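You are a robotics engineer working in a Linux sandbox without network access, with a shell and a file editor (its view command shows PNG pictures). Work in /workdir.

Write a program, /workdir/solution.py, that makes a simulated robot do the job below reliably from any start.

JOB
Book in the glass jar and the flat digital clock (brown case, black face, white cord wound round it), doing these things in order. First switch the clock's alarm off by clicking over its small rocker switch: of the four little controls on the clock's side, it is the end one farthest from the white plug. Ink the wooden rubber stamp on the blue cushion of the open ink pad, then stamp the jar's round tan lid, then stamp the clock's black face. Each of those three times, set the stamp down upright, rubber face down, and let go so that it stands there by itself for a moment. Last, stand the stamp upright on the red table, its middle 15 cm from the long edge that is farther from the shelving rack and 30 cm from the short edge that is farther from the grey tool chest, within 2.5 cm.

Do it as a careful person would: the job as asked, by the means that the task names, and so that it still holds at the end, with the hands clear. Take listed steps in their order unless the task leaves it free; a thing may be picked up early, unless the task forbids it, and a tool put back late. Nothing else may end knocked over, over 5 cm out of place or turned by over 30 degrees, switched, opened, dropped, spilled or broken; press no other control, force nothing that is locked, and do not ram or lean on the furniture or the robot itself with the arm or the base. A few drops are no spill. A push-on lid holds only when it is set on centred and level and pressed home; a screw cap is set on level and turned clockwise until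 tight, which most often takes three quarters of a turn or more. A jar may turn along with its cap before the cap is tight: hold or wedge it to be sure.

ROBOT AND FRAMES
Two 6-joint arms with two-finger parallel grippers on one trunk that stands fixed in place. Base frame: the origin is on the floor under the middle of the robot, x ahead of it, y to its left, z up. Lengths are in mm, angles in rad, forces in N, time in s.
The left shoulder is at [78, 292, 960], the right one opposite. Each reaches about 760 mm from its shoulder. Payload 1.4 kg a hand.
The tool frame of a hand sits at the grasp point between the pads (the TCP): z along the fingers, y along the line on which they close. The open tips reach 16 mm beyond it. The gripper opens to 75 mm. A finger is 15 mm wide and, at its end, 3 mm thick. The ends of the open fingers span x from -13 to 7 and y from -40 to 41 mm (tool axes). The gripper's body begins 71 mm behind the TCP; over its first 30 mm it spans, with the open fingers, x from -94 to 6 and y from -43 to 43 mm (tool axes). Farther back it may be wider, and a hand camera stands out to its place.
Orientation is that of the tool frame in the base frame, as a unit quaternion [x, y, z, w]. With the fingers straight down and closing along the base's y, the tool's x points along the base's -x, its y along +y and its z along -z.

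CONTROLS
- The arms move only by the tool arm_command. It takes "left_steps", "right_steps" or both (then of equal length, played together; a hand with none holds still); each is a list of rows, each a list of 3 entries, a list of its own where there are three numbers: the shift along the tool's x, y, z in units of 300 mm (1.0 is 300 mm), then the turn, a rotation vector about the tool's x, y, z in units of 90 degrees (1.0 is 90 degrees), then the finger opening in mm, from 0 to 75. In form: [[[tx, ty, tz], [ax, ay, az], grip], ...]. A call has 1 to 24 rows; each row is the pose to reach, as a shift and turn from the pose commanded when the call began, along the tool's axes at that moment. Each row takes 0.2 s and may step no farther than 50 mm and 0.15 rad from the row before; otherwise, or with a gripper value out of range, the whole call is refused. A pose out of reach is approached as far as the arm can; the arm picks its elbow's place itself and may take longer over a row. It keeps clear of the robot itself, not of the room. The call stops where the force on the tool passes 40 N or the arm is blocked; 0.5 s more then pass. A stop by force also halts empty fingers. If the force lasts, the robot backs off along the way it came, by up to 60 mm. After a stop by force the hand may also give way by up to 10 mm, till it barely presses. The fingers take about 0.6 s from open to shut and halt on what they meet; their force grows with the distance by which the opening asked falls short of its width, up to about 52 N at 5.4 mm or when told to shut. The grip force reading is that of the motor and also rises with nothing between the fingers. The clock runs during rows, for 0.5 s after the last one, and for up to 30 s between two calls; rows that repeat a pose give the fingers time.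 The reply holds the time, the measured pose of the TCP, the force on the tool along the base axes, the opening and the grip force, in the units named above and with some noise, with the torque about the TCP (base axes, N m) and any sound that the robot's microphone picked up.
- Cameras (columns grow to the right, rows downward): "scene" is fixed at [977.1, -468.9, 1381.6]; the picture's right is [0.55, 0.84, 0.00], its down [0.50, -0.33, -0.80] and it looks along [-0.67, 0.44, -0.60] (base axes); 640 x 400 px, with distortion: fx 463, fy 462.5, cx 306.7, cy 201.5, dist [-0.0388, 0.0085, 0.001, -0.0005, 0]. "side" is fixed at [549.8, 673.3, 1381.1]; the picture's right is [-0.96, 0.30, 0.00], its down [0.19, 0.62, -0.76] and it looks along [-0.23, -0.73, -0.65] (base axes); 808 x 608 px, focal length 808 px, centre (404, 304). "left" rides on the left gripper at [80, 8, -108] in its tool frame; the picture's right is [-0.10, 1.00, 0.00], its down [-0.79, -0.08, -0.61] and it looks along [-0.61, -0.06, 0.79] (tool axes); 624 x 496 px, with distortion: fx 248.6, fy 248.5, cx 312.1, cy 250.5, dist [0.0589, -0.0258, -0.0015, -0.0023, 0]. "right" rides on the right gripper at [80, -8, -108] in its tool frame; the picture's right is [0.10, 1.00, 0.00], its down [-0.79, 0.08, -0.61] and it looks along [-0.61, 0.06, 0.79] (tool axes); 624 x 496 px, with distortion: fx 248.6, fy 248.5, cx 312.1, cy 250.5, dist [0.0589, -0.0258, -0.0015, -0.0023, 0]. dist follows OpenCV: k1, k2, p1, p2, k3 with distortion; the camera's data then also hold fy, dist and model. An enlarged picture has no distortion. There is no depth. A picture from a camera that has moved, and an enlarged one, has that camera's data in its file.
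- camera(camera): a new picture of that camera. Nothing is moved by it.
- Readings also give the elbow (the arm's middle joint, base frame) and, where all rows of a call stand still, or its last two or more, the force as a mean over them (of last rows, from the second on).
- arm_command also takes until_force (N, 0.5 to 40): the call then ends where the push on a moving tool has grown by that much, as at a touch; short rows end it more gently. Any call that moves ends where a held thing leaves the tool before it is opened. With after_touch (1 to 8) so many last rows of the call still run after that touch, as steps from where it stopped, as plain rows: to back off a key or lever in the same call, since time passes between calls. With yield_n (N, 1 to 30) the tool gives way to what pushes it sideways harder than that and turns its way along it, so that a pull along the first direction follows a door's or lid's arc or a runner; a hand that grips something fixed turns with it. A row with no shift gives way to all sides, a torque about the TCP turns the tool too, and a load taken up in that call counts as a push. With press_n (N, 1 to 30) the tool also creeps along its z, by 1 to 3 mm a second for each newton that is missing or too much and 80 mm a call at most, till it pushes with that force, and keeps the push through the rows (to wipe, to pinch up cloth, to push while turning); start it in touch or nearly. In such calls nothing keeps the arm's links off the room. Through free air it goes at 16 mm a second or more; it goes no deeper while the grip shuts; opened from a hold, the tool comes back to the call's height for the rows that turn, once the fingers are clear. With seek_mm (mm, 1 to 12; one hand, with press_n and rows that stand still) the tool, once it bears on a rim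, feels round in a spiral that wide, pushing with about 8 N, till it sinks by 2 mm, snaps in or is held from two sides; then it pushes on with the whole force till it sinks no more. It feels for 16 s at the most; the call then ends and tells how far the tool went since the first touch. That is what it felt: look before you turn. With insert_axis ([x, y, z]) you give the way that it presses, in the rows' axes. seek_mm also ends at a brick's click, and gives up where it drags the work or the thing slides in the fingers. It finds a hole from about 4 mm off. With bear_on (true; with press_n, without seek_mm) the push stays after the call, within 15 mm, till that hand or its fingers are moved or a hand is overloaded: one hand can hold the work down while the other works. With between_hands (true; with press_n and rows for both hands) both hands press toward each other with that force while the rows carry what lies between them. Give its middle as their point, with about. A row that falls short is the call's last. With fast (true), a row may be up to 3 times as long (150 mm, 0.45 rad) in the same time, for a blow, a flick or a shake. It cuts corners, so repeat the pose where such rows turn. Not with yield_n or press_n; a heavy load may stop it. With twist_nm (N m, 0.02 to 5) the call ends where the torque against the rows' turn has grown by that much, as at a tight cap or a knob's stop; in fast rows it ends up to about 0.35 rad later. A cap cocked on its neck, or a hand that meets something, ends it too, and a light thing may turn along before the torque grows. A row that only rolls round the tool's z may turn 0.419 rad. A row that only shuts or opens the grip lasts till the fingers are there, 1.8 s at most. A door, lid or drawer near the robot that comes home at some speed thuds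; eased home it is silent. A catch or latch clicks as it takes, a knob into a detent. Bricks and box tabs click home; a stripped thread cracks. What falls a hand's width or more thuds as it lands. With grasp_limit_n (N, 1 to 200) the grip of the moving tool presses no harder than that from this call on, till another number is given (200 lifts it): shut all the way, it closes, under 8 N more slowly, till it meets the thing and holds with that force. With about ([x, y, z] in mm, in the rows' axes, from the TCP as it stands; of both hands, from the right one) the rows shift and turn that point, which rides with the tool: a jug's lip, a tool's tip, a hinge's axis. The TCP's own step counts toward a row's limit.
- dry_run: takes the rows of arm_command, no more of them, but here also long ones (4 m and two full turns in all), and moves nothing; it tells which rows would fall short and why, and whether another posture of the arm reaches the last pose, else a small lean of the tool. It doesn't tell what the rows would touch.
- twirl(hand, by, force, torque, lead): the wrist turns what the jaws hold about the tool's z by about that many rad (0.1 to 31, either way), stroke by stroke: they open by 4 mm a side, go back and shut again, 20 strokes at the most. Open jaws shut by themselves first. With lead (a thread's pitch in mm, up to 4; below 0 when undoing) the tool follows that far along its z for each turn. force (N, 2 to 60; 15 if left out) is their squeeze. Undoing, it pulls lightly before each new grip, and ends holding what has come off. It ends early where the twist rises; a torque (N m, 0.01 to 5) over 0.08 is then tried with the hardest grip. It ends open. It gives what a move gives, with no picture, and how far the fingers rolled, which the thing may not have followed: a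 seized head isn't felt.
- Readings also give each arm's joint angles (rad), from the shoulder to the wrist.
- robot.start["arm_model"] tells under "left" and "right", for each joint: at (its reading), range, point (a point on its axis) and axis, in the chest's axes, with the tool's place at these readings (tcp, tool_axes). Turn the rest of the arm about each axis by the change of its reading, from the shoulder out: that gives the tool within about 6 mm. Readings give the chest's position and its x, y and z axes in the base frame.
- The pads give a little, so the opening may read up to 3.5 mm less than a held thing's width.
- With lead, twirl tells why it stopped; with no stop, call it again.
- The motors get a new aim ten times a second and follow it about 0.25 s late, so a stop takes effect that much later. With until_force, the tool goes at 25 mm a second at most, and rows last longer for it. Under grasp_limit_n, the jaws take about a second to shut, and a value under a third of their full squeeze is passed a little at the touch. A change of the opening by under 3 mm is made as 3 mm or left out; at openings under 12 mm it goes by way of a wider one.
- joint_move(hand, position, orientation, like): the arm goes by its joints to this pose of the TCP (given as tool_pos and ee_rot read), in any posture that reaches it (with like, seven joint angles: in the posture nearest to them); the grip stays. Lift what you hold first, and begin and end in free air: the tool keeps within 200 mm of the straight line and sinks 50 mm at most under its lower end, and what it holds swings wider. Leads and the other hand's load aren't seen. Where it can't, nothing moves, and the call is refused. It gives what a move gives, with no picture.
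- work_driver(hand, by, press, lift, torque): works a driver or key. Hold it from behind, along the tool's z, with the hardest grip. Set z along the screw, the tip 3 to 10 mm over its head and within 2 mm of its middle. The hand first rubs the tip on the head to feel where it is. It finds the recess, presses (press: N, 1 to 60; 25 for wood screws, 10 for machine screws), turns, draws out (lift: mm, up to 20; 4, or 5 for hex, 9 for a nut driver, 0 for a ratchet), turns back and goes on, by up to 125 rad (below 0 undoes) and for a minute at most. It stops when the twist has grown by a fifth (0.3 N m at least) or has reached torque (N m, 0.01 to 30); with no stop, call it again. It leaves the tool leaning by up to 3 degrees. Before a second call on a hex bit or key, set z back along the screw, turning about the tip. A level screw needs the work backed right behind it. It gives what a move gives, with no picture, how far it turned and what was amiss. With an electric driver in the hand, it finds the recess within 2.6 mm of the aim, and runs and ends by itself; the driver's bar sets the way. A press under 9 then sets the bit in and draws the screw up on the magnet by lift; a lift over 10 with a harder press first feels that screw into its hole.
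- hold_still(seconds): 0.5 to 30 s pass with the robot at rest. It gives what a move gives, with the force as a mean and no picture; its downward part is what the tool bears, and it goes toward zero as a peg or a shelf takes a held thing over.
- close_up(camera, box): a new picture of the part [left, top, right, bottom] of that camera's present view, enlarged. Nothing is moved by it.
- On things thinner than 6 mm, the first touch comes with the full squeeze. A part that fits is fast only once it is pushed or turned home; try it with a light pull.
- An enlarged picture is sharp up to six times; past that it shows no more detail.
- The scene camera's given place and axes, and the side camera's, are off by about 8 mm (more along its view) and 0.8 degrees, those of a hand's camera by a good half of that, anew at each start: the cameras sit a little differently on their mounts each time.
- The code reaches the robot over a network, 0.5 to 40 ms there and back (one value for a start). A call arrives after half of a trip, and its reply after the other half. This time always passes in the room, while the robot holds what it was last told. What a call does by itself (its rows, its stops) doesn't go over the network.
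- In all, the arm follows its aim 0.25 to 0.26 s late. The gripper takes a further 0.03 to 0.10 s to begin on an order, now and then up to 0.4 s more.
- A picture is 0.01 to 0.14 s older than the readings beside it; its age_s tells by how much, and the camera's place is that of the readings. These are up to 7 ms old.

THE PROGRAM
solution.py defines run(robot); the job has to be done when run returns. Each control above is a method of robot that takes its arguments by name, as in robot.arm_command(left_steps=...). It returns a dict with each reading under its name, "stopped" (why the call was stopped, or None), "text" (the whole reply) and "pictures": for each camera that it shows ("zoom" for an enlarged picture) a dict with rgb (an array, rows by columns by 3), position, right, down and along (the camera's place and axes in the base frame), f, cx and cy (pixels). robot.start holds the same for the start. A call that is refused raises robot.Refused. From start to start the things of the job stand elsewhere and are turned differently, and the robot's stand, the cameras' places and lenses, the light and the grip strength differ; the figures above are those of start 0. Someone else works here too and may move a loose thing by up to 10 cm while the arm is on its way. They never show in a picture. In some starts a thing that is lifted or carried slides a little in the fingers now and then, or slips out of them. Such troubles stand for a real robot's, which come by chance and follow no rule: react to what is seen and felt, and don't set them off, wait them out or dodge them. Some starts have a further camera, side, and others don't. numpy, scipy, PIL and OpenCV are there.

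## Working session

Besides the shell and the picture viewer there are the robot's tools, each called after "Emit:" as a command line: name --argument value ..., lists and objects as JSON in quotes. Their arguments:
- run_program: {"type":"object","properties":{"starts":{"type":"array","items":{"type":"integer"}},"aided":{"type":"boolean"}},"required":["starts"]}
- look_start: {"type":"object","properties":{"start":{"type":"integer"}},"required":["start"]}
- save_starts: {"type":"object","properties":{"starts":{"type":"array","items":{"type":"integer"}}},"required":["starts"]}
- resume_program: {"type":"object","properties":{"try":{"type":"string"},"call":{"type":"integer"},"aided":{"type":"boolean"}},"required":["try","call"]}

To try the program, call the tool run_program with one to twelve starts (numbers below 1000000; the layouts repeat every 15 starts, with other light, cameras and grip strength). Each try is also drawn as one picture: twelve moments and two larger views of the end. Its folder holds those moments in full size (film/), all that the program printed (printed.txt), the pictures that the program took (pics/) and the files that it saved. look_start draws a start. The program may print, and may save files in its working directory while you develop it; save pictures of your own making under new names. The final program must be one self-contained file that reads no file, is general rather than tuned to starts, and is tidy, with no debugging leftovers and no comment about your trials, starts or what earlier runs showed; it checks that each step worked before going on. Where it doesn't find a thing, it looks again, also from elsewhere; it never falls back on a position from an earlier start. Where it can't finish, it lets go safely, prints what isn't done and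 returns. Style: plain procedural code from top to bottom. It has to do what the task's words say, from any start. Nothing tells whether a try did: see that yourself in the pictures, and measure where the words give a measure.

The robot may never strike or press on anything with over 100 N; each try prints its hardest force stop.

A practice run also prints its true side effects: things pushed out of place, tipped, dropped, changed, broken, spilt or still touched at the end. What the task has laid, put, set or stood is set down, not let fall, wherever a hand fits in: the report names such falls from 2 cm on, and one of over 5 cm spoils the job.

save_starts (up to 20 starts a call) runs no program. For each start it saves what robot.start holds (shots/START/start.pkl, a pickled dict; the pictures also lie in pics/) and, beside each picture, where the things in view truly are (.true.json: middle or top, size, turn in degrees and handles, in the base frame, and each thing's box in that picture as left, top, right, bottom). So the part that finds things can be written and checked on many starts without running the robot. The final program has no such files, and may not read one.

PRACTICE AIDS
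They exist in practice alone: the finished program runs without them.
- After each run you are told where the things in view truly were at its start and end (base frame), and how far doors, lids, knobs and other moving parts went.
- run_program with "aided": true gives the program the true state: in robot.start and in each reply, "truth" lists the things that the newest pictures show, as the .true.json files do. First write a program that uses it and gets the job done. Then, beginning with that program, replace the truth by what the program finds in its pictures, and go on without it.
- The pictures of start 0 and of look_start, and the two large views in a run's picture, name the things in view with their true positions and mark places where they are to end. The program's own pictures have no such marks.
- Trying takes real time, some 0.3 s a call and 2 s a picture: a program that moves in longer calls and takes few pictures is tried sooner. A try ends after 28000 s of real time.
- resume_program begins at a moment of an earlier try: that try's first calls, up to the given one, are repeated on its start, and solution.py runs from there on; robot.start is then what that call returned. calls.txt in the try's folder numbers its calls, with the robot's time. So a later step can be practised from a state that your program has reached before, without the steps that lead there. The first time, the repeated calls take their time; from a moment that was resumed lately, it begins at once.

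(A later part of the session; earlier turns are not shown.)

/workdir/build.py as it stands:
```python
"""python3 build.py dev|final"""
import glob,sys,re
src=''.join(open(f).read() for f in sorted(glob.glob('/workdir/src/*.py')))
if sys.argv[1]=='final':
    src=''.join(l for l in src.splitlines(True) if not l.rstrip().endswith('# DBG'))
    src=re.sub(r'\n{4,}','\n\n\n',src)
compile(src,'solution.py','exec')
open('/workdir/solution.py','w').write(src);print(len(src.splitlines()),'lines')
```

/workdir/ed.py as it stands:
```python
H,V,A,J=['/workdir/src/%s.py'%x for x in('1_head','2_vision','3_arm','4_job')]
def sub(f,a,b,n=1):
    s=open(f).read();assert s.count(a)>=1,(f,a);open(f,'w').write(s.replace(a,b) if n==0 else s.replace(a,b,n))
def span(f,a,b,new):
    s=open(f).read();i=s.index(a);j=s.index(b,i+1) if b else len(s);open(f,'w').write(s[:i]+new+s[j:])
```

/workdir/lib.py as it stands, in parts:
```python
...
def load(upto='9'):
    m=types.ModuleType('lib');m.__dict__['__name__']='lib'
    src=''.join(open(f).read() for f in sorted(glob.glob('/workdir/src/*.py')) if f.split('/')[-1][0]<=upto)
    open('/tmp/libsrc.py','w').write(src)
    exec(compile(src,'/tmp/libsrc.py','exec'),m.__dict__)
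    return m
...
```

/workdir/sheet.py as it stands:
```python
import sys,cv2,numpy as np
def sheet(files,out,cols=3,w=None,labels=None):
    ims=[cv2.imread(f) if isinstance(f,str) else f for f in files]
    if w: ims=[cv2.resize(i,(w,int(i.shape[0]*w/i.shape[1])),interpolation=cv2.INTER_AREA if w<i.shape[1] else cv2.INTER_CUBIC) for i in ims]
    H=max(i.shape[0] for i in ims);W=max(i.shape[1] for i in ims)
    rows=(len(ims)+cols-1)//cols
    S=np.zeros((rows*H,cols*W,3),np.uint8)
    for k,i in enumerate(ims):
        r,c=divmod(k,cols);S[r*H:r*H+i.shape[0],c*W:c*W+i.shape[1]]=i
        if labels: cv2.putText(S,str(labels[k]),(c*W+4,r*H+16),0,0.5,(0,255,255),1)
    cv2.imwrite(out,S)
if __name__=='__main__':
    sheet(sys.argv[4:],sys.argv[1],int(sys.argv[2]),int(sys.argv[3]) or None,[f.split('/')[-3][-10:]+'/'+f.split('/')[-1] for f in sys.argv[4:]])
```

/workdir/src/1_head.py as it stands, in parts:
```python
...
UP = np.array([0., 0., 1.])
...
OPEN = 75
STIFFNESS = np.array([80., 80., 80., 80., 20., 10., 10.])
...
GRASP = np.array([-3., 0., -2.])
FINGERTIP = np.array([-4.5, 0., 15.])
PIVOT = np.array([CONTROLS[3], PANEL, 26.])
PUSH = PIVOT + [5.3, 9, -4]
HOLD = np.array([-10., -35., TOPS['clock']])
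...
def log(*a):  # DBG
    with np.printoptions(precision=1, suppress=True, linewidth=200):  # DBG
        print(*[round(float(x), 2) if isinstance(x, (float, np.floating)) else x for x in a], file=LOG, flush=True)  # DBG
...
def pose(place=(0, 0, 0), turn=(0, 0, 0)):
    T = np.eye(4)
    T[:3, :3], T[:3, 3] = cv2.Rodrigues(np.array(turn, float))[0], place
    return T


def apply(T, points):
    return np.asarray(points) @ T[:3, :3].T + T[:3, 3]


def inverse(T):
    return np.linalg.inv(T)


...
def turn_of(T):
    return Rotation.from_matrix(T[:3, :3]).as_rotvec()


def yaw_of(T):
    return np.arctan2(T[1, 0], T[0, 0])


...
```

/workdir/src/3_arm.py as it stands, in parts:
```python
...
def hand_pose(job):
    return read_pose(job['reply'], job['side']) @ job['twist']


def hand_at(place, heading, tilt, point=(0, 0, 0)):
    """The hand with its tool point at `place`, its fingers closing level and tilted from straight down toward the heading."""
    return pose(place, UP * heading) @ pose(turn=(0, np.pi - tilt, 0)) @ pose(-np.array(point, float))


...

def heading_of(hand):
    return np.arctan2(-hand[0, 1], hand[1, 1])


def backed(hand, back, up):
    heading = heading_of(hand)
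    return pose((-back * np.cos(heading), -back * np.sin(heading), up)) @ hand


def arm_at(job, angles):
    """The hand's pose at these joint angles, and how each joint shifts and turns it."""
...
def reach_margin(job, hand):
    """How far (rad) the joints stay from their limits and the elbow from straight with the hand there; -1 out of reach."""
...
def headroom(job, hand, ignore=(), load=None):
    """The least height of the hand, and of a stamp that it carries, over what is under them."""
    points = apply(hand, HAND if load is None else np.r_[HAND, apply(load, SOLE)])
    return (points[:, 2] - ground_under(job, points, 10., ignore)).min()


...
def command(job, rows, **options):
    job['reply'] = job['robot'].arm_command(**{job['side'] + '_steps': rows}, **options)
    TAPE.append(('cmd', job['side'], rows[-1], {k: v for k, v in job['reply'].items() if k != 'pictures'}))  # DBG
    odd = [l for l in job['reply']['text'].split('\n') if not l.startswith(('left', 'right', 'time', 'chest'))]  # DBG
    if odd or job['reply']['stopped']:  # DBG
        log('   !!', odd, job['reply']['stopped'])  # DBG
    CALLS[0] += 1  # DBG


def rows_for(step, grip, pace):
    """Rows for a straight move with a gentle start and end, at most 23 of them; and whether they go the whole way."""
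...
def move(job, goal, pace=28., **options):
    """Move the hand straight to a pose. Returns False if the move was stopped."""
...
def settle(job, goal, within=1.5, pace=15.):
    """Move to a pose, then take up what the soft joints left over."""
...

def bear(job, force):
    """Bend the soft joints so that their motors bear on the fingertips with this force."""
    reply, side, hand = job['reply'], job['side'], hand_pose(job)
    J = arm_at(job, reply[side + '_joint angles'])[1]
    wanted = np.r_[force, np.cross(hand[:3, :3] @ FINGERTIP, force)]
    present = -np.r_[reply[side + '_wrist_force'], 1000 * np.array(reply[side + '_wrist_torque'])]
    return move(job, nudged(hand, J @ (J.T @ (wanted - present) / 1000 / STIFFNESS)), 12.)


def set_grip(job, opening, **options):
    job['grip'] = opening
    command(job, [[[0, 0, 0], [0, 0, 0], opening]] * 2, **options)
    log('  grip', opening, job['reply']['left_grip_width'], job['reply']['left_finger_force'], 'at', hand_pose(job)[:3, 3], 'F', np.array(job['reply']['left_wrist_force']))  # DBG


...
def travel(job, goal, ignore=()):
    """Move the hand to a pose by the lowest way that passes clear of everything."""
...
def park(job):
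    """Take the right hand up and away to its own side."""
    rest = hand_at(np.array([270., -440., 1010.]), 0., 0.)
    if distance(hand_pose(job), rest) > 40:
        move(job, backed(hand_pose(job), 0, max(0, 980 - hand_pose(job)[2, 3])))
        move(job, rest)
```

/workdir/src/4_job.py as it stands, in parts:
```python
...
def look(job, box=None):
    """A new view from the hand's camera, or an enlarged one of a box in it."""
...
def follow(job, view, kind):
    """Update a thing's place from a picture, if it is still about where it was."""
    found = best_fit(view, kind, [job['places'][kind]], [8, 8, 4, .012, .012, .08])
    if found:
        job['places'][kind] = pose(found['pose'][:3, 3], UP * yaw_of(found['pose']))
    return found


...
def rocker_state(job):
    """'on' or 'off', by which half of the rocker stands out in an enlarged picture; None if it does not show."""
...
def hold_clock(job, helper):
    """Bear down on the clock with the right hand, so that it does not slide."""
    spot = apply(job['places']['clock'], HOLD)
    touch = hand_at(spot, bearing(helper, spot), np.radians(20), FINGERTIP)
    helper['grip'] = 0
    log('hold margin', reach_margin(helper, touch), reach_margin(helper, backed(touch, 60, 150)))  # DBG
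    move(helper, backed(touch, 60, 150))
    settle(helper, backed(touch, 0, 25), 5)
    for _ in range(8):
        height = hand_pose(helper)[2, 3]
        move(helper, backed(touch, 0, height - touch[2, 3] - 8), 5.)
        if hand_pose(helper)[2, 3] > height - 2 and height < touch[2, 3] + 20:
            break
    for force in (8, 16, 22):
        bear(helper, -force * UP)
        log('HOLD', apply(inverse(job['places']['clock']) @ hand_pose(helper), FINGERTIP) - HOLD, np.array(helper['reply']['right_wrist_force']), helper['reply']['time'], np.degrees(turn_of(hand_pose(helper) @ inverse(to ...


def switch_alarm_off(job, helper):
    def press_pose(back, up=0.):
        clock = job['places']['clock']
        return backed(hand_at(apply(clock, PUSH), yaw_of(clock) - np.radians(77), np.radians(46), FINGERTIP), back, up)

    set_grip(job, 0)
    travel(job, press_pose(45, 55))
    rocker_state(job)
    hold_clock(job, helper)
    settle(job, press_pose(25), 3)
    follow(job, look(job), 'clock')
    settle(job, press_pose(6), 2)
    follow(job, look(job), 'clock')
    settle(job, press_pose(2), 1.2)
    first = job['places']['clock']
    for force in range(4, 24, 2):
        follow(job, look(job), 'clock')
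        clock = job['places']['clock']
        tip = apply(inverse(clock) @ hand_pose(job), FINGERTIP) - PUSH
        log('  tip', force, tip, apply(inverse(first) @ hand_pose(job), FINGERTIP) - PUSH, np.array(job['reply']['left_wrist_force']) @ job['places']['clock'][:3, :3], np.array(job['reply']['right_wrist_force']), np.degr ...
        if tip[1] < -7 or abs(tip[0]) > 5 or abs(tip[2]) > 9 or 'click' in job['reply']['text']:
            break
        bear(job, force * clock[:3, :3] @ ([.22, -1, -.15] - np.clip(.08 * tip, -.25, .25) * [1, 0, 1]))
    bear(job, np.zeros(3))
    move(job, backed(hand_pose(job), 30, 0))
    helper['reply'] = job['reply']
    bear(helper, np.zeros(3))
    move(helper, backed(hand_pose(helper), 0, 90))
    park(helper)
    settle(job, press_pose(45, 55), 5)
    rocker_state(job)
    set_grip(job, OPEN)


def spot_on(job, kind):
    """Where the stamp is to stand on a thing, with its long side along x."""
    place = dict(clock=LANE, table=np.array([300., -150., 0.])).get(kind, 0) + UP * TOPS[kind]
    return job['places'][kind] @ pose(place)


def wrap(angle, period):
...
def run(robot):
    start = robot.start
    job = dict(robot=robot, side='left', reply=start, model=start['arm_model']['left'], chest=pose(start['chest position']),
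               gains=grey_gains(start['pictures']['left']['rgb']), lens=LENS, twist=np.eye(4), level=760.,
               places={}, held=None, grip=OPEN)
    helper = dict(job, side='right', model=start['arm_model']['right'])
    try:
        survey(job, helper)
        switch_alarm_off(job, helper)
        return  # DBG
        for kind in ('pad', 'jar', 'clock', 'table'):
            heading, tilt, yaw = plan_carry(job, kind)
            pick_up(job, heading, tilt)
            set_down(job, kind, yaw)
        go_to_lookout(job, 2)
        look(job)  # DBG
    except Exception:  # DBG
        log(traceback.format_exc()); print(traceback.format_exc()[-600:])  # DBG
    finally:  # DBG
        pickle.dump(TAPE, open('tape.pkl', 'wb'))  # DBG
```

Emit:
run_program --starts '[0,1]' --aided true

```text
start 0: the program ran to its end; ended at 55 s after 51 calls; force stops 0; side effects: none; picture: runs/011_start0/film.png
truly, at the start (base frame, mm): alarm switch middle [469.0, -100.0, 786.0], turned to 12.0 degrees (shut -12.0, open 12.0); rubber stamp middle [495.0, 142.0, 799.0], turned -135.0 degrees; ink pad top [367.0, 229.0, 774.0], turned -163.0 degrees; lid middle [608.0, 170.0, 837.0], turned -135.0 degrees; digital clock middle [586.0, -161.0, 785.0], turned -135.0 degrees; red table top [1115.0, 386.0, 760.0], turned -135.0 degrees; ink pad middle [377.0, 194.0, 768.0], turned -163.0 degrees; frosted glass jar middle [608.0, 170.0, 797.0], turned -135.0 degrees; minute button middle [513.0, -58.0, 786.0], slid to -0.0 (shut 0.0, open 2.0); hour button middle [537.0, -34.0, 786.0], slid to -0.0 (shut 0.0, open 2.0); alarm set button middle [493.0, -78.0, 786.0], slid to -0.0 (shut 0.0, open 2.0); clock plug middle [544.0, -62.0, 814.0],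 turned -42.0 degrees; number 6 strip outlet middle [616.0, 7.0, 789.0], slid to -0.0 (shut 0.0, open 0.0)
truly, at the end (base frame, mm): alarm switch middle [470.0, -100.0, 786.0], turned to 12.0 degrees (shut -12.0, open 12.0); rubber stamp middle [495.0, 142.0, 799.0], turned -135.0 degrees; ink pad top [367.0, 229.0, 774.0], turned -163.0 degrees; lid middle [608.0, 170.0, 837.0], turned -135.0 degrees; digital clock middle [586.0, -161.0, 785.0], turned -135.0 degrees; red table top [1115.0, 386.0, 760.0], turned -135.0 degrees; alarm set button middle [493.0, -78.0, 786.0], slid to -0.0 (shut 0.0, open 2.0); minute button middle [513.0, -58.0, 786.0], slid to -0.0 (shut 0.0, open 2.0); clock plug middle [544.0, -62.0, 814.0], turned -42.0 degrees; hour button middle [537.0, -34.0, 786.0], slid to -0.0 (shut 0.0, open 2.0); clock cord middle [562.0, -140.0, 792.0]; number 6 strip outlet middle [616.0, 7.0, 789.0], slid to -0.0 (shut 0.0, open 0.0); number 3 strip outlet middle [663.0, -28.0, 789.0], slid to -0.0 (shut 0.0, open 0.0); number 5 strip outlet middle [659.0, 64.0, 789.0], slid to -0.0 (shut 0.0, open 0.0); flash rate dial middle [684.0, -149.0, 838.0], turned to 0.0 degrees (shut 0.0, open 270.0); ink pad middle [377.0, 194.0, 768.0], turned -163.0 degrees
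truly, parts that move: alarm switch turns from -12 (shut) to 12 (open) degrees: 12 at the start, 11.2 to 12 on the way, 12 at the end; minute button slides from 0 (shut) to 2 (open) mm: -0 at the start, -0 to -0 on the way, -0 at the end; hour button slides from 0 (shut) to 2 (open) mm: -0 at the start, -0 to -0 on the way, -0 at the end; alarm set button slides from 0 (shut) to 2 (open) mm: -0 at the start, -0 to -0 on the way, -0 at the end; number 6 strip outlet slides from 0 (shut) to 0 (open) mm: -0 at the start, -0 to -0 on the way, -0 at the end; number 5 strip outlet slides from 0 (shut) to 0 (open) mm: -0 at the start, -0 to -0 on the way, -0 at the end; number 3 strip outlet slides from 0 (shut) to 0 (open) mm: -0 at the start, -0 to -0 on the way, -0 at the end; number 4 strip outlet slides from 0 (shut) to 0 (open) mm: -0 at the start, -0 to -0 on the way, -0 at the end

start 1: the program ran to its end; ended at 54 s after 44 calls; force stops 0; side effects: none; picture: runs/011_start1/film.png
truly, at the start (base frame, mm): alarm switch middle [469.0, -100.0, 786.0], turned to 12.0 degrees (shut -12.0, open 12.0); rubber stamp middle [495.0, 142.0, 799.0], turned -135.0 degrees; ink pad top [457.0, 20.0, 774.0], turned 70.0 degrees; lid middle [608.0, 170.0, 837.0], turned -135.0 degrees; digital clock middle [586.0, -161.0, 785.0], turned -135.0 degrees; red table top [1115.0, 386.0, 760.0], turned -135.0 degrees; alarm set button middle [493.0, -78.0, 786.0], slid to -0.0 (shut 0.0, open 2.0); minute button middle [513.0, -58.0, 786.0], slid to -0.0 (shut 0.0, open 2.0); clock plug middle [544.0, -62.0, 814.0], turned -42.0 degrees; ink pad middle [423.0, 33.0, 768.0], turned 70.0 degrees; hour button middle [537.0, -34.0, 786.0], slid to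 -0.0 (shut 0.0, open 2.0); clock cord middle [562.0, -140.0, 792.0]; frosted glass jar middle [608.0, 170.0, 797.0], turned -135.0 degrees; number 6 strip outlet middle [616.0, 7.0, 789.0], slid to -0.0 (shut 0.0, open 0.0); flash rate dial middle [684.0, -149.0, 838.0], turned to 0.0 degrees (shut 0.0, open 270.0); number 3 strip outlet middle [663.0, -28.0, 789.0], slid to -0.0 (shut 0.0, open 0.0)
truly, at the end (base frame, mm): alarm switch middle [469.0, -100.0, 786.0], turned to 12.0 degrees (shut -12.0, open 12.0); rubber stamp middle [495.0, 142.0, 799.0], turned -135.0 degrees; ink pad top [457.0, 20.0, 774.0], turned 70.0 degrees; lid middle [608.0, 170.0, 837.0], turned -135.0 degrees; digital clock middle [586.0, -161.0, 785.0], turned -135.0 degrees; red table top [1115.0, 386.0, 760.0], turned -135.0 degrees; alarm set button middle [493.0, -78.0, 786.0], slid to -0.0 (shut 0.0, open 2.0); minute button middle [513.0, -58.0, 786.0], slid to -0.0 (shut 0.0, open 2.0); ink pad middle [423.0, 33.0, 768.0], turned 70.0 degrees; clock plug middle [544.0, -62.0, 814.0], turned -42.0 degrees; hour button middle [537.0, -35.0, 786.0], slid to -0.0 (shut 0.0, open 2.0); clock cord middle [562.0, -140.0, 792.0]; number 6 strip outlet middle [616.0, 7.0, 789.0], slid to -0.0 (shut 0.0, open 0.0); number 3 strip outlet middle [663.0, -28.0, 789.0], slid to -0.0 (shut 0.0, open 0.0); number 5 strip outlet middle [659.0, 64.0, 789.0], slid to -0.0 (shut 0.0, open 0.0); flash rate dial middle [684.0, -149.0, 838.0], turned to 0.0 degrees (shut 0.0, open 270.0)
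truly, parts that move: alarm switch turns from -12 (shut) to 12 (open) degrees: 12 at the start, 11.6 to 12 on the way, 12 at the end; alarm set button slides from 0 (shut) to 2 (open) mm: -0 at the start, -0 to -0 on the way, -0 at the end; minute button slides from 0 (shut) to 2 (open) mm: -0 at the start, -0 to -0 on the way, -0 at the end; hour button slides from 0 (shut) to 2 (open) mm: -0 at the start, -0 to -0 on the way, -0 at the end; number 6 strip outlet slides from 0 (shut) to 0 (open) mm: -0 at the start, -0 to -0 on the way, -0 at the end; flash rate dial turns from 0 (shut) to 270 (open) degrees: 0 at the start, 0 to 0 on the way, 0 at the end; number 3 strip outlet slides from 0 (shut) to 0 (open) mm: -0 at the start, -0 to -0 on the way, -0 at the end; number 5 strip outlet slides from 0 (shut) to 0 (open) mm: -0 at the start, -0 to -0 on the way, -0 at the end
```

```bash
cd /workdir; for s in 0 1; do grep -E "tip|!!|HOLD|hold|ROCK|mover|Error" runs/011_start$s/log.txt | cut -c1-200; done
```

```text
ROCKER [('on', np.float64(0.94)), ('off', np.float64(0.72))] [-4.8  5.2  5.3] [12.0]
hold margin 0.5 0.32
  mover 13 (537.7 -209.6 971.8 yaw 10.7 lean 20.0) err [-1.1 -0.2  4.8] [ 0.2 -0.3  0.1] F [-12.   -3.7  -4.3] w 0.0 t 15.5 # 9
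  mover 10 (596.7 -198.5 846.8 yaw 10.7 lean 20.0) err [-2.  -1.  -0.8] [ 0.1  0.5 -0.1] F [-9.7 -1.9 -1. ] w 0.0 t 18.0 # 10
  mover 2 (596.7 -198.5 838.0 yaw 10.7 lean 20.0) err [ 2.5 -0.1  2.3] [ 0.  -0.5 -0.1] F [-6.9 -1.8  0.8] w 0.0 t 19.0 # 11
  mover 2 (596.7 -198.5 832.3 yaw 10.7 lean 20.0) err [-1.1 -0.2 -4.3] [-0.2  0.3  0. ] F [-7.7 -2.2  0.4] w 0.0 t 19.9 # 12
  mover 2 (596.7 -198.5 820.0 yaw 10.7 lean 20.0) err [ 1.6 -0.2  5.5] [ 0.  -0.2 -0.1] F [-1.2 -0.3  1. ] w 0.0 t 20.9 # 13
  mover 2 (596.7 -198.5 817.5 yaw 10.7 lean 20.0) err [2.4 0.3 6.5] [ 0.  -0.5 -0.1] F [2.4 0.8 5.8] w 0.0 t 21.9 # 14
  mover 1 (603.1 -195.0 819.5 yaw 10.6 lean 21.3) err [-4.3 -2.5  4.1] [-0.6  0.7  0.1] F [-2.6 -1.5  6.8] w 0.0 t 22.6 # 15
HOLD [ 2.3 -0.9  1.9] [-2.6 -1.5  6.8] 22.6 [-0.  -0.5  0.1]
  mover 6 (565.6 -209.8 772.5 yaw 10.6 lean 10.7) err [32.6 10.3 48.5] [ 2.2 -8.7  0.3] F [-2.3 -0.3 15.6] w 0.0 t 24.4 # 16
HOLD [ 0.3 -1.8 -0.9] [-2.3 -0.3 15.6] 24.4 [-0.3  0.3 -0. ]
  mover 5 (569.1 -202.8 782.4 yaw 11.2 lean 11.6) err [26.7  4.3 35.3] [ 1.2 -7.4 -0.4] F [-2.5 -1.  24.3] w 0.0 t 25.9 # 17
HOLD [-0.8  0.7 -4.3] [-2.5 -1.  24.3] 25.9 [-0.2  0.9  0.1]
  tip 4 [-1.  -0.8 -0.9] [-0.9  1.2 -1.1] [-0.2 -3.4 -0.7] [-3.8 -0.9 24.8] [-0.9  0.  -0.8] [(11.8, [470.0, -101.0, 786.0])]
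  tip 6 [-0.6 -0.2 -0.5] [1.6 0.4 0.3] [-0.5  5.2  0.2] [-4.1 -1.3 24.2] [-0.6 -0.2 -0.5] [(11.3, [470.0, -101.0, 786.0])]
  tip 8 [-0.   0.3 -0.3] [3.2 0.3 0.3] [-2.3  6.3  0.3] [-3.9 -0.7 23.3] [-0.6 -0.2 -0.2] [(11.2, [470.0, -101.0, 786.0])]
  tip 10 [-0.5  0.2 -0.1] [2.4 0.3 0.4] [-0.6  7.4 -0.1] [-3.3 -2.3 24.4] [-0.5 -0.2 -0.6] [(11.2, [470.0, -101.0, 786.0])]
  tip 12 [20.2 -4.9  5. ] [22.3 -5.9  6. ] [-0.   9.8  1.3] [-3.1 -0.3 23.6] [-3.4 -2.  -2. ] [(12.0, [471.0, -101.0, 786.0])]
  mover 9 (636.5 -189.9 917.5 yaw 10.8 lean 32.1) err [-36.8  -7.8 -93.8] [-3.1 15.  -0. ] F [-7.2 -1.4  3.5] w 0.0 t 45.8 # 44
  mover 4 (599.7 -197.7 913.7 yaw 10.9 lean 16.8) err [ -1.3  -2.  -81.6] [-0.1  0.6 -0.2] F [-4.3 -0.4  2.1] w 0.0 t 46.9 # 45
  mover 6 (598.4 -199.7 980.0 yaw 10.7 lean 16.2) err [  -2.9    0.4 -143.8] [-0.1  0.6  0.1] F [-1.  -0.3  0. ] w 0.0 t 47.8 # 46
  mover 16 (270.0 -440.0 1010.0 yaw 0.0 lean 0.0) err [ 1.7  1.5 -3.3] [1.1 0.3 0.2] F [ 1.5  0.2 -2.1] w 0.0 t 51.5 # 47
ROCKER [('on', np.float64(0.97)), ('off', np.float64(0.69))] [0.7 5.  1.5] [12.0]
  mover 1 (305.5 -131.5 1013.6 yaw 0.3 lean 0.5) err [ 0.  -0.1  0. ] [-0.   0.1 -0.1] F [ 0.4  0.6 -0.2] w 75.2 t 0.8 # 1
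  mover 12 (270.0 -440.0 1010.0 yaw 0.0 lean 0.0) err [-2.7  0.3  0.8] [-0.5  0.3  0.1] F [-4.7  4.2 -4.1] w 75.2 t 3.8 # 2
ROCKER [('on', np.float64(0.99)), ('off', np.float64(0.72))] [0.4 2.7 1.6] [12.0]
hold margin 0.54 0.35
  mover 13 (534.9 -206.4 967.5 yaw 11.2 lean 20.0) err [ 2.2 -2.6  5.6] [ 0.6 -0.5  0.1] F [-5.3 -0.9 -2.3] w 0.0 t 19.7 # 11
  mover 10 (593.7 -194.8 842.5 yaw 11.2 lean 20.0) err [-0.5 -0.8  1.8] [0.2 0.2 0.3] F [-7.9 -1.5 -0.3] w 0.0 t 22.3 # 12
  mover 2 (593.7 -194.8 836.3 yaw 11.2 lean 20.0) err [3.  0.6 0.3] [-0.2 -0.4 -0.5] F [-2.2 -1.4  2. ] w 0.0 t 23.2 # 13
  mover 2 (593.7 -194.8 828.6 yaw 11.2 lean 20.0) err [-1.5 -0.2 -4.4] [-0.3  0.3 -0.3] F [ 3.3 -0.6  1.4] w 0.0 t 24.2 # 14
  mover 2 (593.7 -194.8 816.2 yaw 11.2 lean 20.0) err [1.9 0.7 6.6] [ 0.1 -0.4 -0.2] F [ 3.7 -0.1  3.1] w 0.0 t 25.1 # 15
  mover 2 (598.1 -200.1 807.7 yaw 10.7 lean 20.1) err [-0.1  4.2 14.2] [ 0.9 -0.5  0.4] F [-7.8 -0.4  4. ] w 0.0 t 26.1 # 16
HOLD [ 2.4 -3.9  4.5] [-7.8 -0.4  4. ] 26.1 [-0.1 -0.7 -0.3]
  mover 9 (535.3 -199.4 745.5 yaw 11.1 lean 4.2) err [60.6  6.  72.8] [  1.7 -15.   -0.3] F [-3.1 -1.5 22.3] w 0.0 t 28.4 # 17
HOLD [ 2.3 -0.4  0.6] [-3.1 -1.5 22.3] 28.4 [-0.1  1.  -0.1]
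  mover 2 (582.2 -202.8 810.1 yaw 10.8 lean 15.3) err [11.  7.  6.] [ 1.4 -3.   0.4] F [ 1.9  1.6 23.1] w 0.0 t 29.4 # 18
HOLD [-1.4 -0.2 -1.6] [ 1.9  1.6 23.1] 29.4 [-0.4  1.4 -0.2]
  tip 4 [ 0.3  2.2 -0.7] [-1.   1.3  0.3] [-0.1 -1.9 -0.1] [ 1.6  0.1 22.8] [ 0.1 -0.  -0. ] [(12.0, [470.0, -101.0, 786.0])]
  tip 6 [-4.  -1.   1.9] [-2.6 -2.   3.5] [-0.6  7.6  0.9] [ 0.5  0.5 22.7] [ 0.4 -0.7 -0.1] [(11.6, [470.0, -101.0, 786.0])]
  tip 8 [12.  -5.6  6.7] [13.4 -5.8  6.9] [-0.1  8.4  0.9] [ 1.4 -1.  23.4] [-2.4 -1.8 -0.8] [(12.0, [470.0, -101.0, 786.0])]
  mover 11 (651.6 -184.3 924.1 yaw 10.7 lean 35.8) err [-44.1  -8.6 -94.7] [-3.7 17.2 -0. ] F [-2.6 -0.6  7.1] w 0.0 t 43.5 # 35
  mover 4 (607.5 -192.9 919.4 yaw 10.9 lean 18.3) err [ -3.9  -1.7 -97.9] [-0.2  1.3 -0. ] F [-3.1 -0.2  3.5] w 0.0 t 44.3 # 36
  mover 6 (603.6 -194.6 980.0 yaw 10.9 lean 17.0) err [   2.7    0.7 -153.9] [ 0.2 -0.9  0. ] F [-1.9  0.3  1.4] w 0.0 t 45.2 # 37
  mover 17 (270.0 -440.0 1010.0 yaw 0.0 lean 0.0) err [ 3.1  2.9 -8.5] [ 0.2  1.1 -0.1] F [ 0.2  0.2 -2.2] w 0.0 t 49.2 # 38
ROCKER [('on', np.float64(0.99)), ('off', np.float64(0.69))] [0.4 4.5 1.2] [12.0]
```

```bash
cd /workdir; python3 - <<'EOF'
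import pickle
T=pickle.load(open('runs/011_start0/tape.pkl','rb'))
C=[t for t in T if t[0]=='cmd']
for t in C[-9:-3]:
    r=t[3];print(t[1],[[round(float(x),3) for x in a] for a in t[2][:2]],r['time'],r['right_tool_pos'],r['right_joint angles'],r['left_tool_pos'],[k for k in r if not k.startswith(('left','right','chest'))])
print(C[-5][3]['text'][:1500])
EOF
tail -22 runs/011_start0/log.txt | cut -c1-170; python3 show.py 011_start0 8 9 10 11 12 13 crop=230,170,390,290 s=3.2 c=3 raw=1
```

```text
left [[-0.02, 0.041, 0.011], [-0.025, -0.014, -0.007]] 41.0 [596.1, -198.7, 817.7] [0.187, 1.114, 0.0, 0.766, 0.929, 1.573, -0.002] [473.3, -79.7, 801.0] ['stopped', 'text', 'time', 'truth']
left [[0.141, 0.038, -0.006], [-0.024, 0.08, 0.021]] 42.5 [596.1, -198.6, 817.7] [0.187, 1.114, 0.0, 0.766, 0.929, 1.571, -0.002] [472.4, -78.9, 797.2] ['stopped', 'text', 'time', 'truth']
left [[0.065, -0.005, -0.076], [0.0, 0.0, 0.0]] 43.4 [596.1, -198.6, 817.7] [0.187, 1.114, 0.0, 0.764, 0.929, 1.571, -0.002] [448.5, -58.3, 784.4] ['stopped', 'text', 'time', 'truth']
right [[-0.239, 0.003, -0.269], [-0.003, -0.145, -0.0]] 45.8 [599.7, -197.7, 823.7] [0.187, 1.253, 0.0, 0.463, 1.133, 1.569, -0.003] [448.2, -58.2, 784.2] ['stopped', 'text', 'time', 'truth']
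right [[-0.086, 0.0, -0.287], [-0.0, 0.0, -0.0]] 46.9 [598.4, -199.7, 832.1] [0.185, 1.328, 0.0, 0.276, 1.255, 1.569, -0.003] [448.2, -58.2, 784.2] ['stopped', 'text', 'time', 'truth']
right [[-0.137, -0.0, -0.474], [0.0, 0.0, 0.0]] 47.8 [595.5, -199.3, 836.2] [0.185, 1.33, 0.0, 0.257, 1.283, 1.569, -0.003] [448.1, -58.3, 784.2] ['stopped', 'text', 'time', 'truth']
time: 46.9
left_tool_pos: [448.2, -58.2, 784.2]
left_ee_rot: [0.234, 0.883, -0.09, 0.397]
left_wrist_force: [3.8, -4.0, -1.9]
left_wrist_torque: [0.05, 0.03, -0.06]
left_grip_width: 0.0
left_finger_force: 36.6
left_joint angles: [0.805, 0.757, 0.0, 1.81, -0.236, 1.81, 0.185]
left_elbow: [199.2, 155.1, 1151.9]
right_tool_pos: [598.4, -199.7, 832.1]
right_ee_rot: [-0.092, 0.986, 0.013, 0.14]
right_wrist_force: [-4.3, -0.4, 2.1]
right_wrist_torque: [-0.02, -0.11, -0.01]
right_grip_width: 0.0
right_finger_force: 37.6
right_joint angles: [0.185, 1.328, 0.0, 0.276, 1.255, 1.569, -0.003]
right_elbow: [331.9, -248.9, 1023.1]
right hand out of reach, approached as far as the arm can: row 2 (row 2: the arm can't take that pose from this posture; short by 21.0 mm and 0.0 rad)
right joints allow a turn about the tool's z of: [2.094, -2.094]
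chest position: [-0.1, 0.2, 960.0]
chest axes: [[1.0, 0.0, 0.0], [0.0, 1.0, 0.0], [0.0, 0.0, 1.0]]
   fit clock 1 (586.9 -161.4 766.8 yaw 46.3 lean 0.2) 200 0.8
  tip 8 [-0.   0.3 -0.3] [3.2 0.3 0.3] [-2.3  6.3  0.3] [-3.9 -0.7 23.3] [-0.6 -0.2 -0.2] [(11.2, [470.0, -101.0, 786.0])]
  movel 1 (457.2 -94.5 799.5 yaw -29.8 lean 47.2) err [-1.5  5.4 -3.7] [0.9 0.6 0.4] F [-5.8  4.7 -0.1] w 0.0 t 39.9 # 38
  look 10 # 39
   fit clock 1 (586.7 -161.6 766.8 yaw 46.3 lean 0.2) 195 0.78
  tip 10 [-0.5  0.2 -0.1] [2.4 0.3 0.4] [-0.6  7.4 -0.1] [-3.3 -2.3 24.4] [-0.5 -0.2 -0.6] [(11.2, [470.0, -101.0, 786.0])]
  movel 2 (467.7 -82.1 797.7 yaw -28.8 lean 47.5) err [5.6 2.4 3.3] [-0.3 -0.5  0.8] F [-7.1  6.8  1.3] w 0.0 t 41.0 # 40
  look 11 # 41
   fit clock 1 (586.8 -163.1 767.3 yaw 46.2 lean 0.8) 211 0.74
  tip 12 [20.2 -4.9  5. ] [22.3 -5.9  6. ] [-0.   9.8  1.3] [-3.1 -0.3 23.6] [-3.4 -2.  -2. ] [(12.0, [471.0, -101.0, 786.0])]
  movel 4 (453.9 -55.6 769.8 yaw -30.4 lean 41.2) err [ 18.5 -23.3  27.4] [-5.3 -4.8 -0.2] F [-3.1  3.   3. ] w 0.0 t 42.5 # 42
  movel 2 (445.6 -65.4 797.2 yaw -28.4 lean 47.8) err [  2.9   7.1 -12.8] [1.6 0.4 0.8] F [ 3.1 -3.2 -1.7] w 0.0 t 43.4 # 43
  mover 9 (636.5 -189.9 917.5 yaw 10.8 lean 32.1) err [-36.8  -7.8 -93.8] [-3.1 15.  -0. ] F [-7.2 -1.4  3.5] w 0.0 t 45.8 # 44
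  mover 4 (599.7 -197.7 913.7 yaw 10.9 lean 16.8) err [ -1.3  -2.  -81.6] [-0.1  0.6 -0.2] F [-4.3 -0.4  2.1] w 0.0 t 46.9 # 45
  mover 6 (598.4 -199.7 980.0 yaw 10.7 lean 16.2) err [  -2.9    0.4 -143.8] [-0.1  0.6  0.1] F [-1.  -0.3  0. ] w 0.0 t 47.8 # 46
  mover 16 (270.0 -440.0 1010.0 yaw 0.0 lean 0.0) err [ 1.7  1.5 -3.3] [1.1 0.3 0.2] F [ 1.5  0.2 -2.1] w 0.0 t 51.5 # 47
  movel 5 (417.9 -67.0 851.5 yaw -30.8 lean 46.0) err [ 2.9 -1.7  2.5] [-0.3 -0.8  0.5] F [ 0.5 -0.5 -1.2] w 0.0 t 53.1 # 48
  look 12 # 49
   fit clock 1 (585.7 -165.0 766.5 yaw 46.6 lean 1.2) 211 0.55
  look 13 # 50
ROCKER [('on', np.float64(0.97)), ('off', np.float64(0.69))] [0.7 5.  1.5] [12.0]
  grip 75 75.0 0.1 at [418.2 -68.4 852.2] F [ 2.3 -1.6 -2.4]
```

View /workdir/v/a.png

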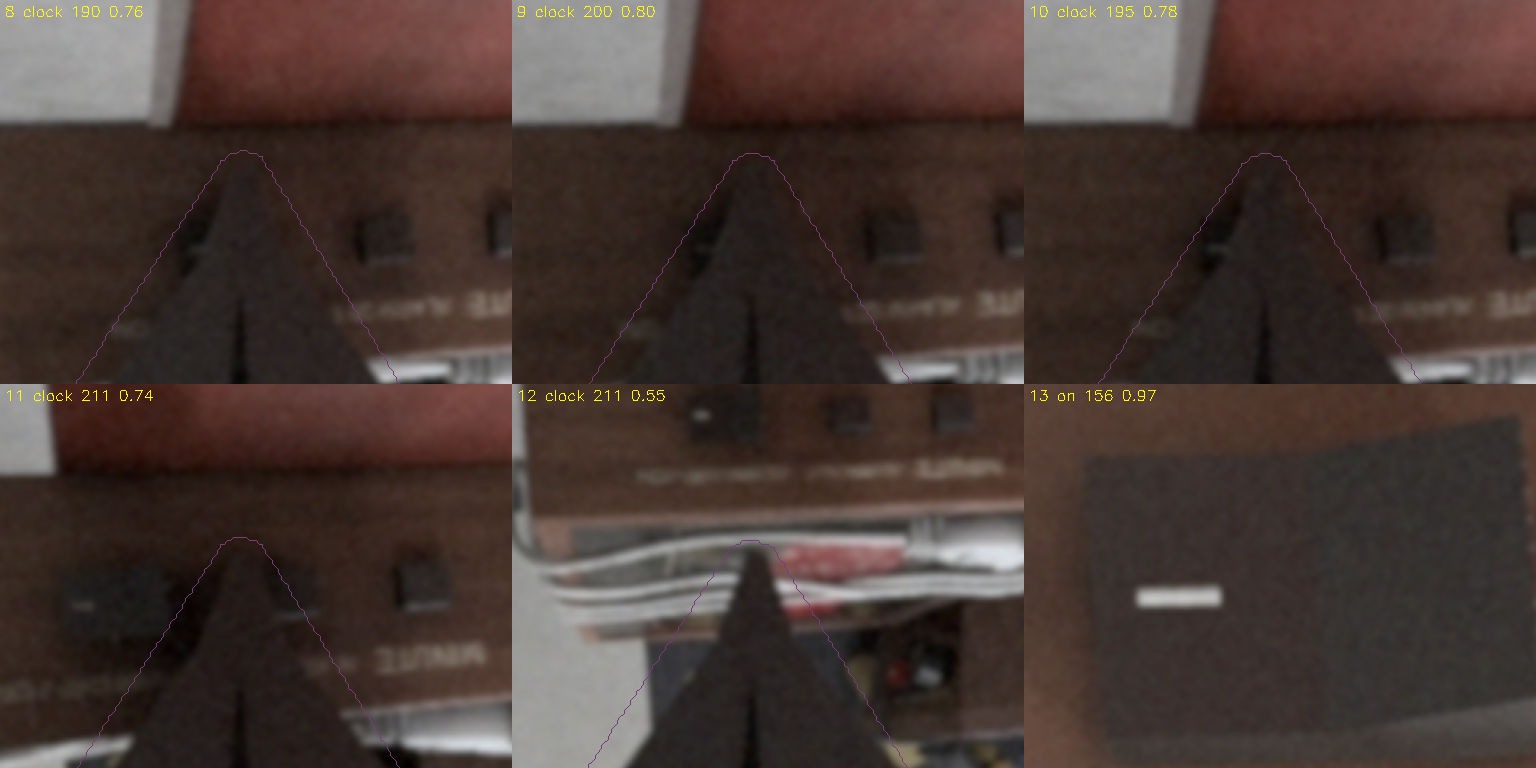

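```bash
cd /workdir
python3 - <<'EOF'
from ed import *
span(A,'def bear(','def set_grip','''def bear(job, forces):
    """Bend the soft joints so that their motors bear on the fingertips with each force in turn, pausing after each."""
    def bent(force, torque):
        angles = np.array(job['reply'][job['side'] + '_joint angles'])
        here, J = arm_at(job, angles)
        return hand_pose(job) @ inverse(here) @ arm_at(job, angles + J.T @ np.r_[force, torque] / 1000 / STIFFNESS)[0]

    reply, side = job['reply'], job['side']
    aim = bent(-np.array(reply[side + '_wrist_force']), -1000 * np.array(reply[side + '_wrist_torque']))
    force = yield
    while True:
        goal = bent(force, np.cross(hand_pose(job)[:3, :3] @ FINGERTIP, force))
        command(job, rows_for(job['twist'] @ inverse(aim) @ goal @ inverse(job['twist']), job['grip'], 12.)[0])
        aim = goal
        force = yield


''')
span(A,'def bear(','def set_grip','''def bent(job, force, torque):
    """The pose that has to be commanded for the soft joints to bear on the hand with this force and torque."""
    angles = np.array(job['reply'][job['side'] + '_joint angles'])
    here, J = arm_at(job, angles)
    return hand_pose(job) @ inverse(here) @ arm_at(job, angles + J.T @ np.r_[force, torque] / 1000 / STIFFNESS)[0]


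def bear(job, force):
    """Push with the fingertips, by commanding the hand as far beyond its place as the force takes."""
    reply, side, aim = job['reply'], job['side'], job['aim']
    if aim is None:
        aim = bent(job, -np.array(reply[side + '_wrist_force']), -1000 * np.array(reply[side + '_wrist_torque']))
    goal = bent(job, force, np.cross(hand_pose(job)[:3, :3] @ FINGERTIP, force))
    command(job, rows_for(job['twist'] @ inverse(aim) @ goal @ inverse(job['twist']), job['grip'], 12.)[0])
    job['aim'] = goal


''')
sub(A,"    job['reply'] = job['robot'].arm_command(**{job['side'] + '_steps': rows}, **options)","    job['reply'], job['aim'] = job['robot'].arm_command(**{job['side'] + '_steps': rows}, **options), None")
sub(A,"if not l.startswith(('left', 'right', 'time', 'chest'))]","if not l.startswith(('left_', 'right_', 'time', 'chest')) and 'joints allow' not in l]")
sub(A,"def heading_of(hand):\n    return np.arctan2(-hand[0, 1], hand[1, 1])","def heading_of(hand):\n    return np.arctan2(hand[1, 2], hand[0, 2]) if abs(hand[2, 1]) > .3 else np.arctan2(-hand[0, 1], hand[1, 1])")
sub(H,"PIVOT + [5.3, 9, -4]","PIVOT + [7.5, 8, -2]")
sub(H,"FINGERTIP = np.array([-4.5, 0., 15.])","FINGERTIP = np.array([0., 0., 15.])")
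sub(J,"np.radians(20), FINGERTIP)","np.radians(28), FINGERTIP)")
sub(J,"for force in (8, 16, 22):","for force in (10, 22):")
span(J,'def switch_alarm_off','def spot_on','''def switch_alarm_off(job, helper):
    def press_pose(back, up=0.):
        clock = job['places']['clock']
        hand = hand_at(apply(clock, PUSH), yaw_of(clock) - np.pi / 2 + slant, np.radians(52), FINGERTIP)
        return backed(hand, back, up) @ pose(turn=UP * roll)

    set_grip(job, 0)
    slant, roll = np.radians(12), np.pi / 2
    log('margins', [reach_margin(job, press_pose(0) @ pose(turn=UP * r)) for r in (0, -np.pi)])  # DBG
    travel(job, press_pose(45, 55))
    rocker_state(job)
    hold_clock(job, helper)
    for slant in np.radians([12, 0, 24]):
        settle(job, press_pose(25), 3)
        follow(job, look(job), 'clock')
        settle(job, press_pose(7), 2)
        follow(job, look(job), 'clock')
        settle(job, press_pose(3), 1.2)
        first = job['places']['clock']
        for force in range(3, 24, 2):
            follow(job, look(job), 'clock')
            clock = job['places']['clock']
            tip = apply(inverse(clock) @ hand_pose(job), FINGERTIP) - PUSH
            log('  tip', force, tip, apply(inverse(first) @ hand_pose(job), FINGERTIP) - PUSH, np.array(job['reply']['left_wrist_force']) @ job['places']['clock'][:3, :3], np.degrees(turn_of(inverse(press_pose(0)) @ hand_pose(job))), [t['now'] for t in job['reply'].get('truth', []) if t['name'] == 'alarm switch'])  # DBG
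            clicked = 'click' in job['reply']['text']
            if tip[1] < -6 or abs(tip[0]) > 6 or abs(tip[2]) > 7 or clicked:
                break
            bear(job, force * clock[:3, :3] @ ([np.sin(slant), -1, -.1] - np.clip(.04 * tip, -.15, .15) * [1, 0, 1]))
        bear(job, np.zeros(3))
        move(job, backed(hand_pose(job), 30, 0))
        if clicked:
            break
    bear(helper, np.zeros(3))
    move(helper, backed(hand_pose(helper), 0, 20))
    move(helper, backed(hand_pose(helper), 90, 120))
    park(helper)
    settle(job, press_pose(45, 55), 5)
    rocker_state(job)
    set_grip(job, OPEN)


''')
sub(J,"places={}, held=None, grip=OPEN)","places={}, held=None, grip=OPEN, aim=None)")
EOF
python3 build.py dev; python3 - <<'EOF'
import lib,pickle,numpy as np
L=lib.load('4');st=pickle.load(open('/workdir/shots/0/start.pkl','rb'))
job=dict(model=st['arm_model']['left'],chest=L.pose(st['chest position']),twist=np.eye(4),level=760.,places={'clock':L.pose((586,-161,760),L.UP*np.pi/4)})
for roll in (np.pi/2,-np.pi/2):
  h=L.hand_at(L.apply(job['places']['clock'],L.PUSH),np.radians(-33),np.radians(52),L.FINGERTIP)@L.pose(turn=L.UP*roll)
  print(roll,L.reach_margin(job,h),L.apply(L.inverse(job['places']['clock'])@h,L.LENS),L.headroom(job,h,['clock']))
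EOF
```

```text
871 lines
1.5707963267948966 0.7051723179566993 [ 27.08946074 236.31422842 105.7841829 ] -8.924102373201208
-1.5707963267948966 0.3993228549336736 [-131.46220687  212.68368261   93.17601085] -8.924102373201208
```

Emit:
run_program --starts '[0,1]' --aided true

```text
start 0: the program ran to its end; ended at 72 s after 76 calls; force stops 0; side effects: none; picture: runs/012_start0/film.png
truly, at the start (base frame, mm): alarm switch middle [469.0, -100.0, 786.0], turned to 12.0 degrees (shut -12.0, open 12.0); rubber stamp middle [495.0, 142.0, 799.0], turned -135.0 degrees; ink pad top [367.0, 229.0, 774.0], turned -163.0 degrees; lid middle [608.0, 170.0, 837.0], turned -135.0 degrees; digital clock middle [586.0, -161.0, 785.0], turned -135.0 degrees; red table top [1115.0, 386.0, 760.0], turned -135.0 degrees; ink pad middle [377.0, 194.0, 768.0], turned -163.0 degrees; frosted glass jar middle [608.0, 170.0, 797.0], turned -135.0 degrees; minute button middle [513.0, -58.0, 786.0], slid to -0.0 (shut 0.0, open 2.0); hour button middle [537.0, -34.0, 786.0], slid to -0.0 (shut 0.0, open 2.0); alarm set button middle [493.0, -78.0, 786.0], slid to -0.0 (shut 0.0, open 2.0); clock plug middle [544.0, -62.0, 814.0], turned -42.0 degrees; number 6 strip outlet middle [616.0, 7.0, 789.0], slid to -0.0 (shut 0.0, open 0.0)
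truly, at the end (base frame, mm): alarm switch middle [469.0, -100.0, 786.0], turned to 12.0 degrees (shut -12.0, open 12.0); rubber stamp middle [495.0, 142.0, 799.0], turned -135.0 degrees; ink pad top [367.0, 229.0, 774.0], turned -163.0 degrees; lid middle [608.0, 170.0, 837.0], turned -135.0 degrees; digital clock middle [586.0, -161.0, 785.0], turned -135.0 degrees; red table top [1115.0, 386.0, 760.0], turned -135.0 degrees; alarm set button middle [493.0, -78.0, 786.0], slid to -0.0 (shut 0.0, open 2.0); minute button middle [513.0, -58.0, 786.0], slid to -0.0 (shut 0.0, open 2.0); clock plug middle [544.0, -62.0, 814.0], turned -42.0 degrees; hour button middle [537.0, -34.0, 786.0], slid to -0.0 (shut 0.0, open 2.0); clock cord middle [562.0, -140.0, 792.0]; number 6 strip outlet middle [616.0, 7.0, 789.0], slid to -0.0 (shut 0.0, open 0.0); number 3 strip outlet middle [663.0, -28.0, 789.0], slid to -0.0 (shut 0.0, open 0.0); flash rate dial middle [684.0, -149.0, 838.0], turned to 0.0 degrees (shut 0.0, open 270.0); number 5 strip outlet middle [659.0, 64.0, 789.0], slid to -0.0 (shut 0.0, open 0.0); ink pad middle [377.0, 194.0, 768.0], turned -163.0 degrees
truly, parts that move: alarm switch turns from -12 (shut) to 12 (open) degrees: 12 at the start, 12 to 12 on the way, 12 at the end; minute button slides from 0 (shut) to 2 (open) mm: -0 at the start, -0 to -0 on the way, -0 at the end; hour button slides from 0 (shut) to 2 (open) mm: -0 at the start, -0 to -0 on the way, -0 at the end; alarm set button slides from 0 (shut) to 2 (open) mm: -0 at the start, -0 to -0 on the way, -0 at the end; number 6 strip outlet slides from 0 (shut) to 0 (open) mm: -0 at the start, -0 to -0 on the way, -0 at the end; number 5 strip outlet slides from 0 (shut) to 0 (open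) mm: -0 at the start, -0 to -0 on the way, -0 at the end; number 3 strip outlet slides from 0 (shut) to 0 (open) mm: -0 at the start, -0 to -0 on the way, -0 at the end; number 4 strip outlet slides from 0 (shut) to 0 (open) mm: -0 at the start, -0 to -0 on the way, -0 at the end

start 1: the program ran to its end; ended at 66 s after 65 calls; force stops 0; side effects: none; picture: runs/012_start1/film.png
truly, at the start (base frame, mm): alarm switch middle [469.0, -100.0, 786.0], turned to 12.0 degrees (shut -12.0, open 12.0); rubber stamp middle [495.0, 142.0, 799.0], turned -135.0 degrees; ink pad top [457.0, 20.0, 774.0], turned 70.0 degrees; lid middle [608.0, 170.0, 837.0], turned -135.0 degrees; digital clock middle [586.0, -161.0, 785.0], turned -135.0 degrees; red table top [1115.0, 386.0, 760.0], turned -135.0 degrees; alarm set button middle [493.0, -78.0, 786.0], slid to -0.0 (shut 0.0, open 2.0); minute button middle [513.0, -58.0, 786.0], slid to -0.0 (shut 0.0, open 2.0); clock plug middle [544.0, -62.0, 814.0], turned -42.0 degrees; ink pad middle [423.0, 33.0, 768.0], turned 70.0 degrees; hour button middle [537.0, -34.0, 786.0], slid to -0.0 (shut 0.0, open 2.0); clock cord middle [562.0, -140.0, 792.0]; frosted glass jar middle [608.0, 170.0, 797.0], turned -135.0 degrees; number 6 strip outlet middle [616.0, 7.0, 789.0], slid to -0.0 (shut 0.0, open 0.0); flash rate dial middle [684.0, -149.0, 838.0], turned to 0.0 degrees (shut 0.0, open 270.0); number 3 strip outlet middle [663.0, -28.0, 789.0], slid to -0.0 (shut 0.0, open 0.0)
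truly, at the end (base frame, mm): alarm switch middle [470.0, -101.0, 786.0], turned to -12.0 degrees (shut -12.0, open 12.0); rubber stamp middle [495.0, 142.0, 799.0], turned -135.0 degrees; ink pad top [457.0, 20.0, 774.0], turned 70.0 degrees; lid middle [608.0, 170.0, 837.0], turned -135.0 degrees; digital clock middle [587.0, -161.0, 785.0], turned -135.0 degrees; red table top [1115.0, 386.0, 760.0], turned -135.0 degrees; alarm set button middle [493.0, -79.0, 786.0], slid to -0.0 (shut 0.0, open 2.0); minute button middle [513.0, -59.0, 786.0], slid to -0.0 (shut 0.0, open 2.0); ink pad middle [423.0, 33.0, 768.0], turned 70.0 degrees; clock plug middle [544.0, -62.0, 814.0], turned -42.0 degrees; hour button middle [537.0, -35.0, 786.0], slid to -0.0 (shut 0.0, open 2.0); clock cord middle [562.0, -141.0, 792.0]; number 6 strip outlet middle [616.0, 7.0, 789.0], slid to -0.0 (shut 0.0, open 0.0); number 3 strip outlet middle [663.0, -28.0, 789.0], slid to -0.0 (shut 0.0, open 0.0); number 5 strip outlet middle [659.0, 64.0, 789.0], slid to -0.0 (shut 0.0, open 0.0); flash rate dial middle [684.0, -149.0, 838.0], turned to 0.0 degrees (shut 0.0, open 270.0)
truly, parts that move: alarm switch turns from -12 (shut) to 12 (open) degrees: 12 at the start, -12 to 12 on the way, -12 at the end; alarm set button slides from 0 (shut) to 2 (open) mm: -0 at the start, -0 to -0 on the way, -0 at the end; minute button slides from 0 (shut) to 2 (open) mm: -0 at the start, -0 to -0 on the way, -0 at the end; hour button slides from 0 (shut) to 2 (open) mm: -0 at the start, -0 to -0 on the way, -0 at the end; number 6 strip outlet slides from 0 (shut) to 0 (open) mm: -0 at the start, -0 to -0 on the way, -0 at the end; flash rate dial turns from 0 (shut) to 270 (open) degrees: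 0 at the start, 0 to 0 on the way, 0 at the end; number 3 strip outlet slides from 0 (shut) to 0 (open) mm: -0 at the start, -0 to -0 on the way, -0 at the end; number 5 strip outlet slides from 0 (shut) to 0 (open) mm: -0 at the start, -0 to -0 on the way, -0 at the end
```

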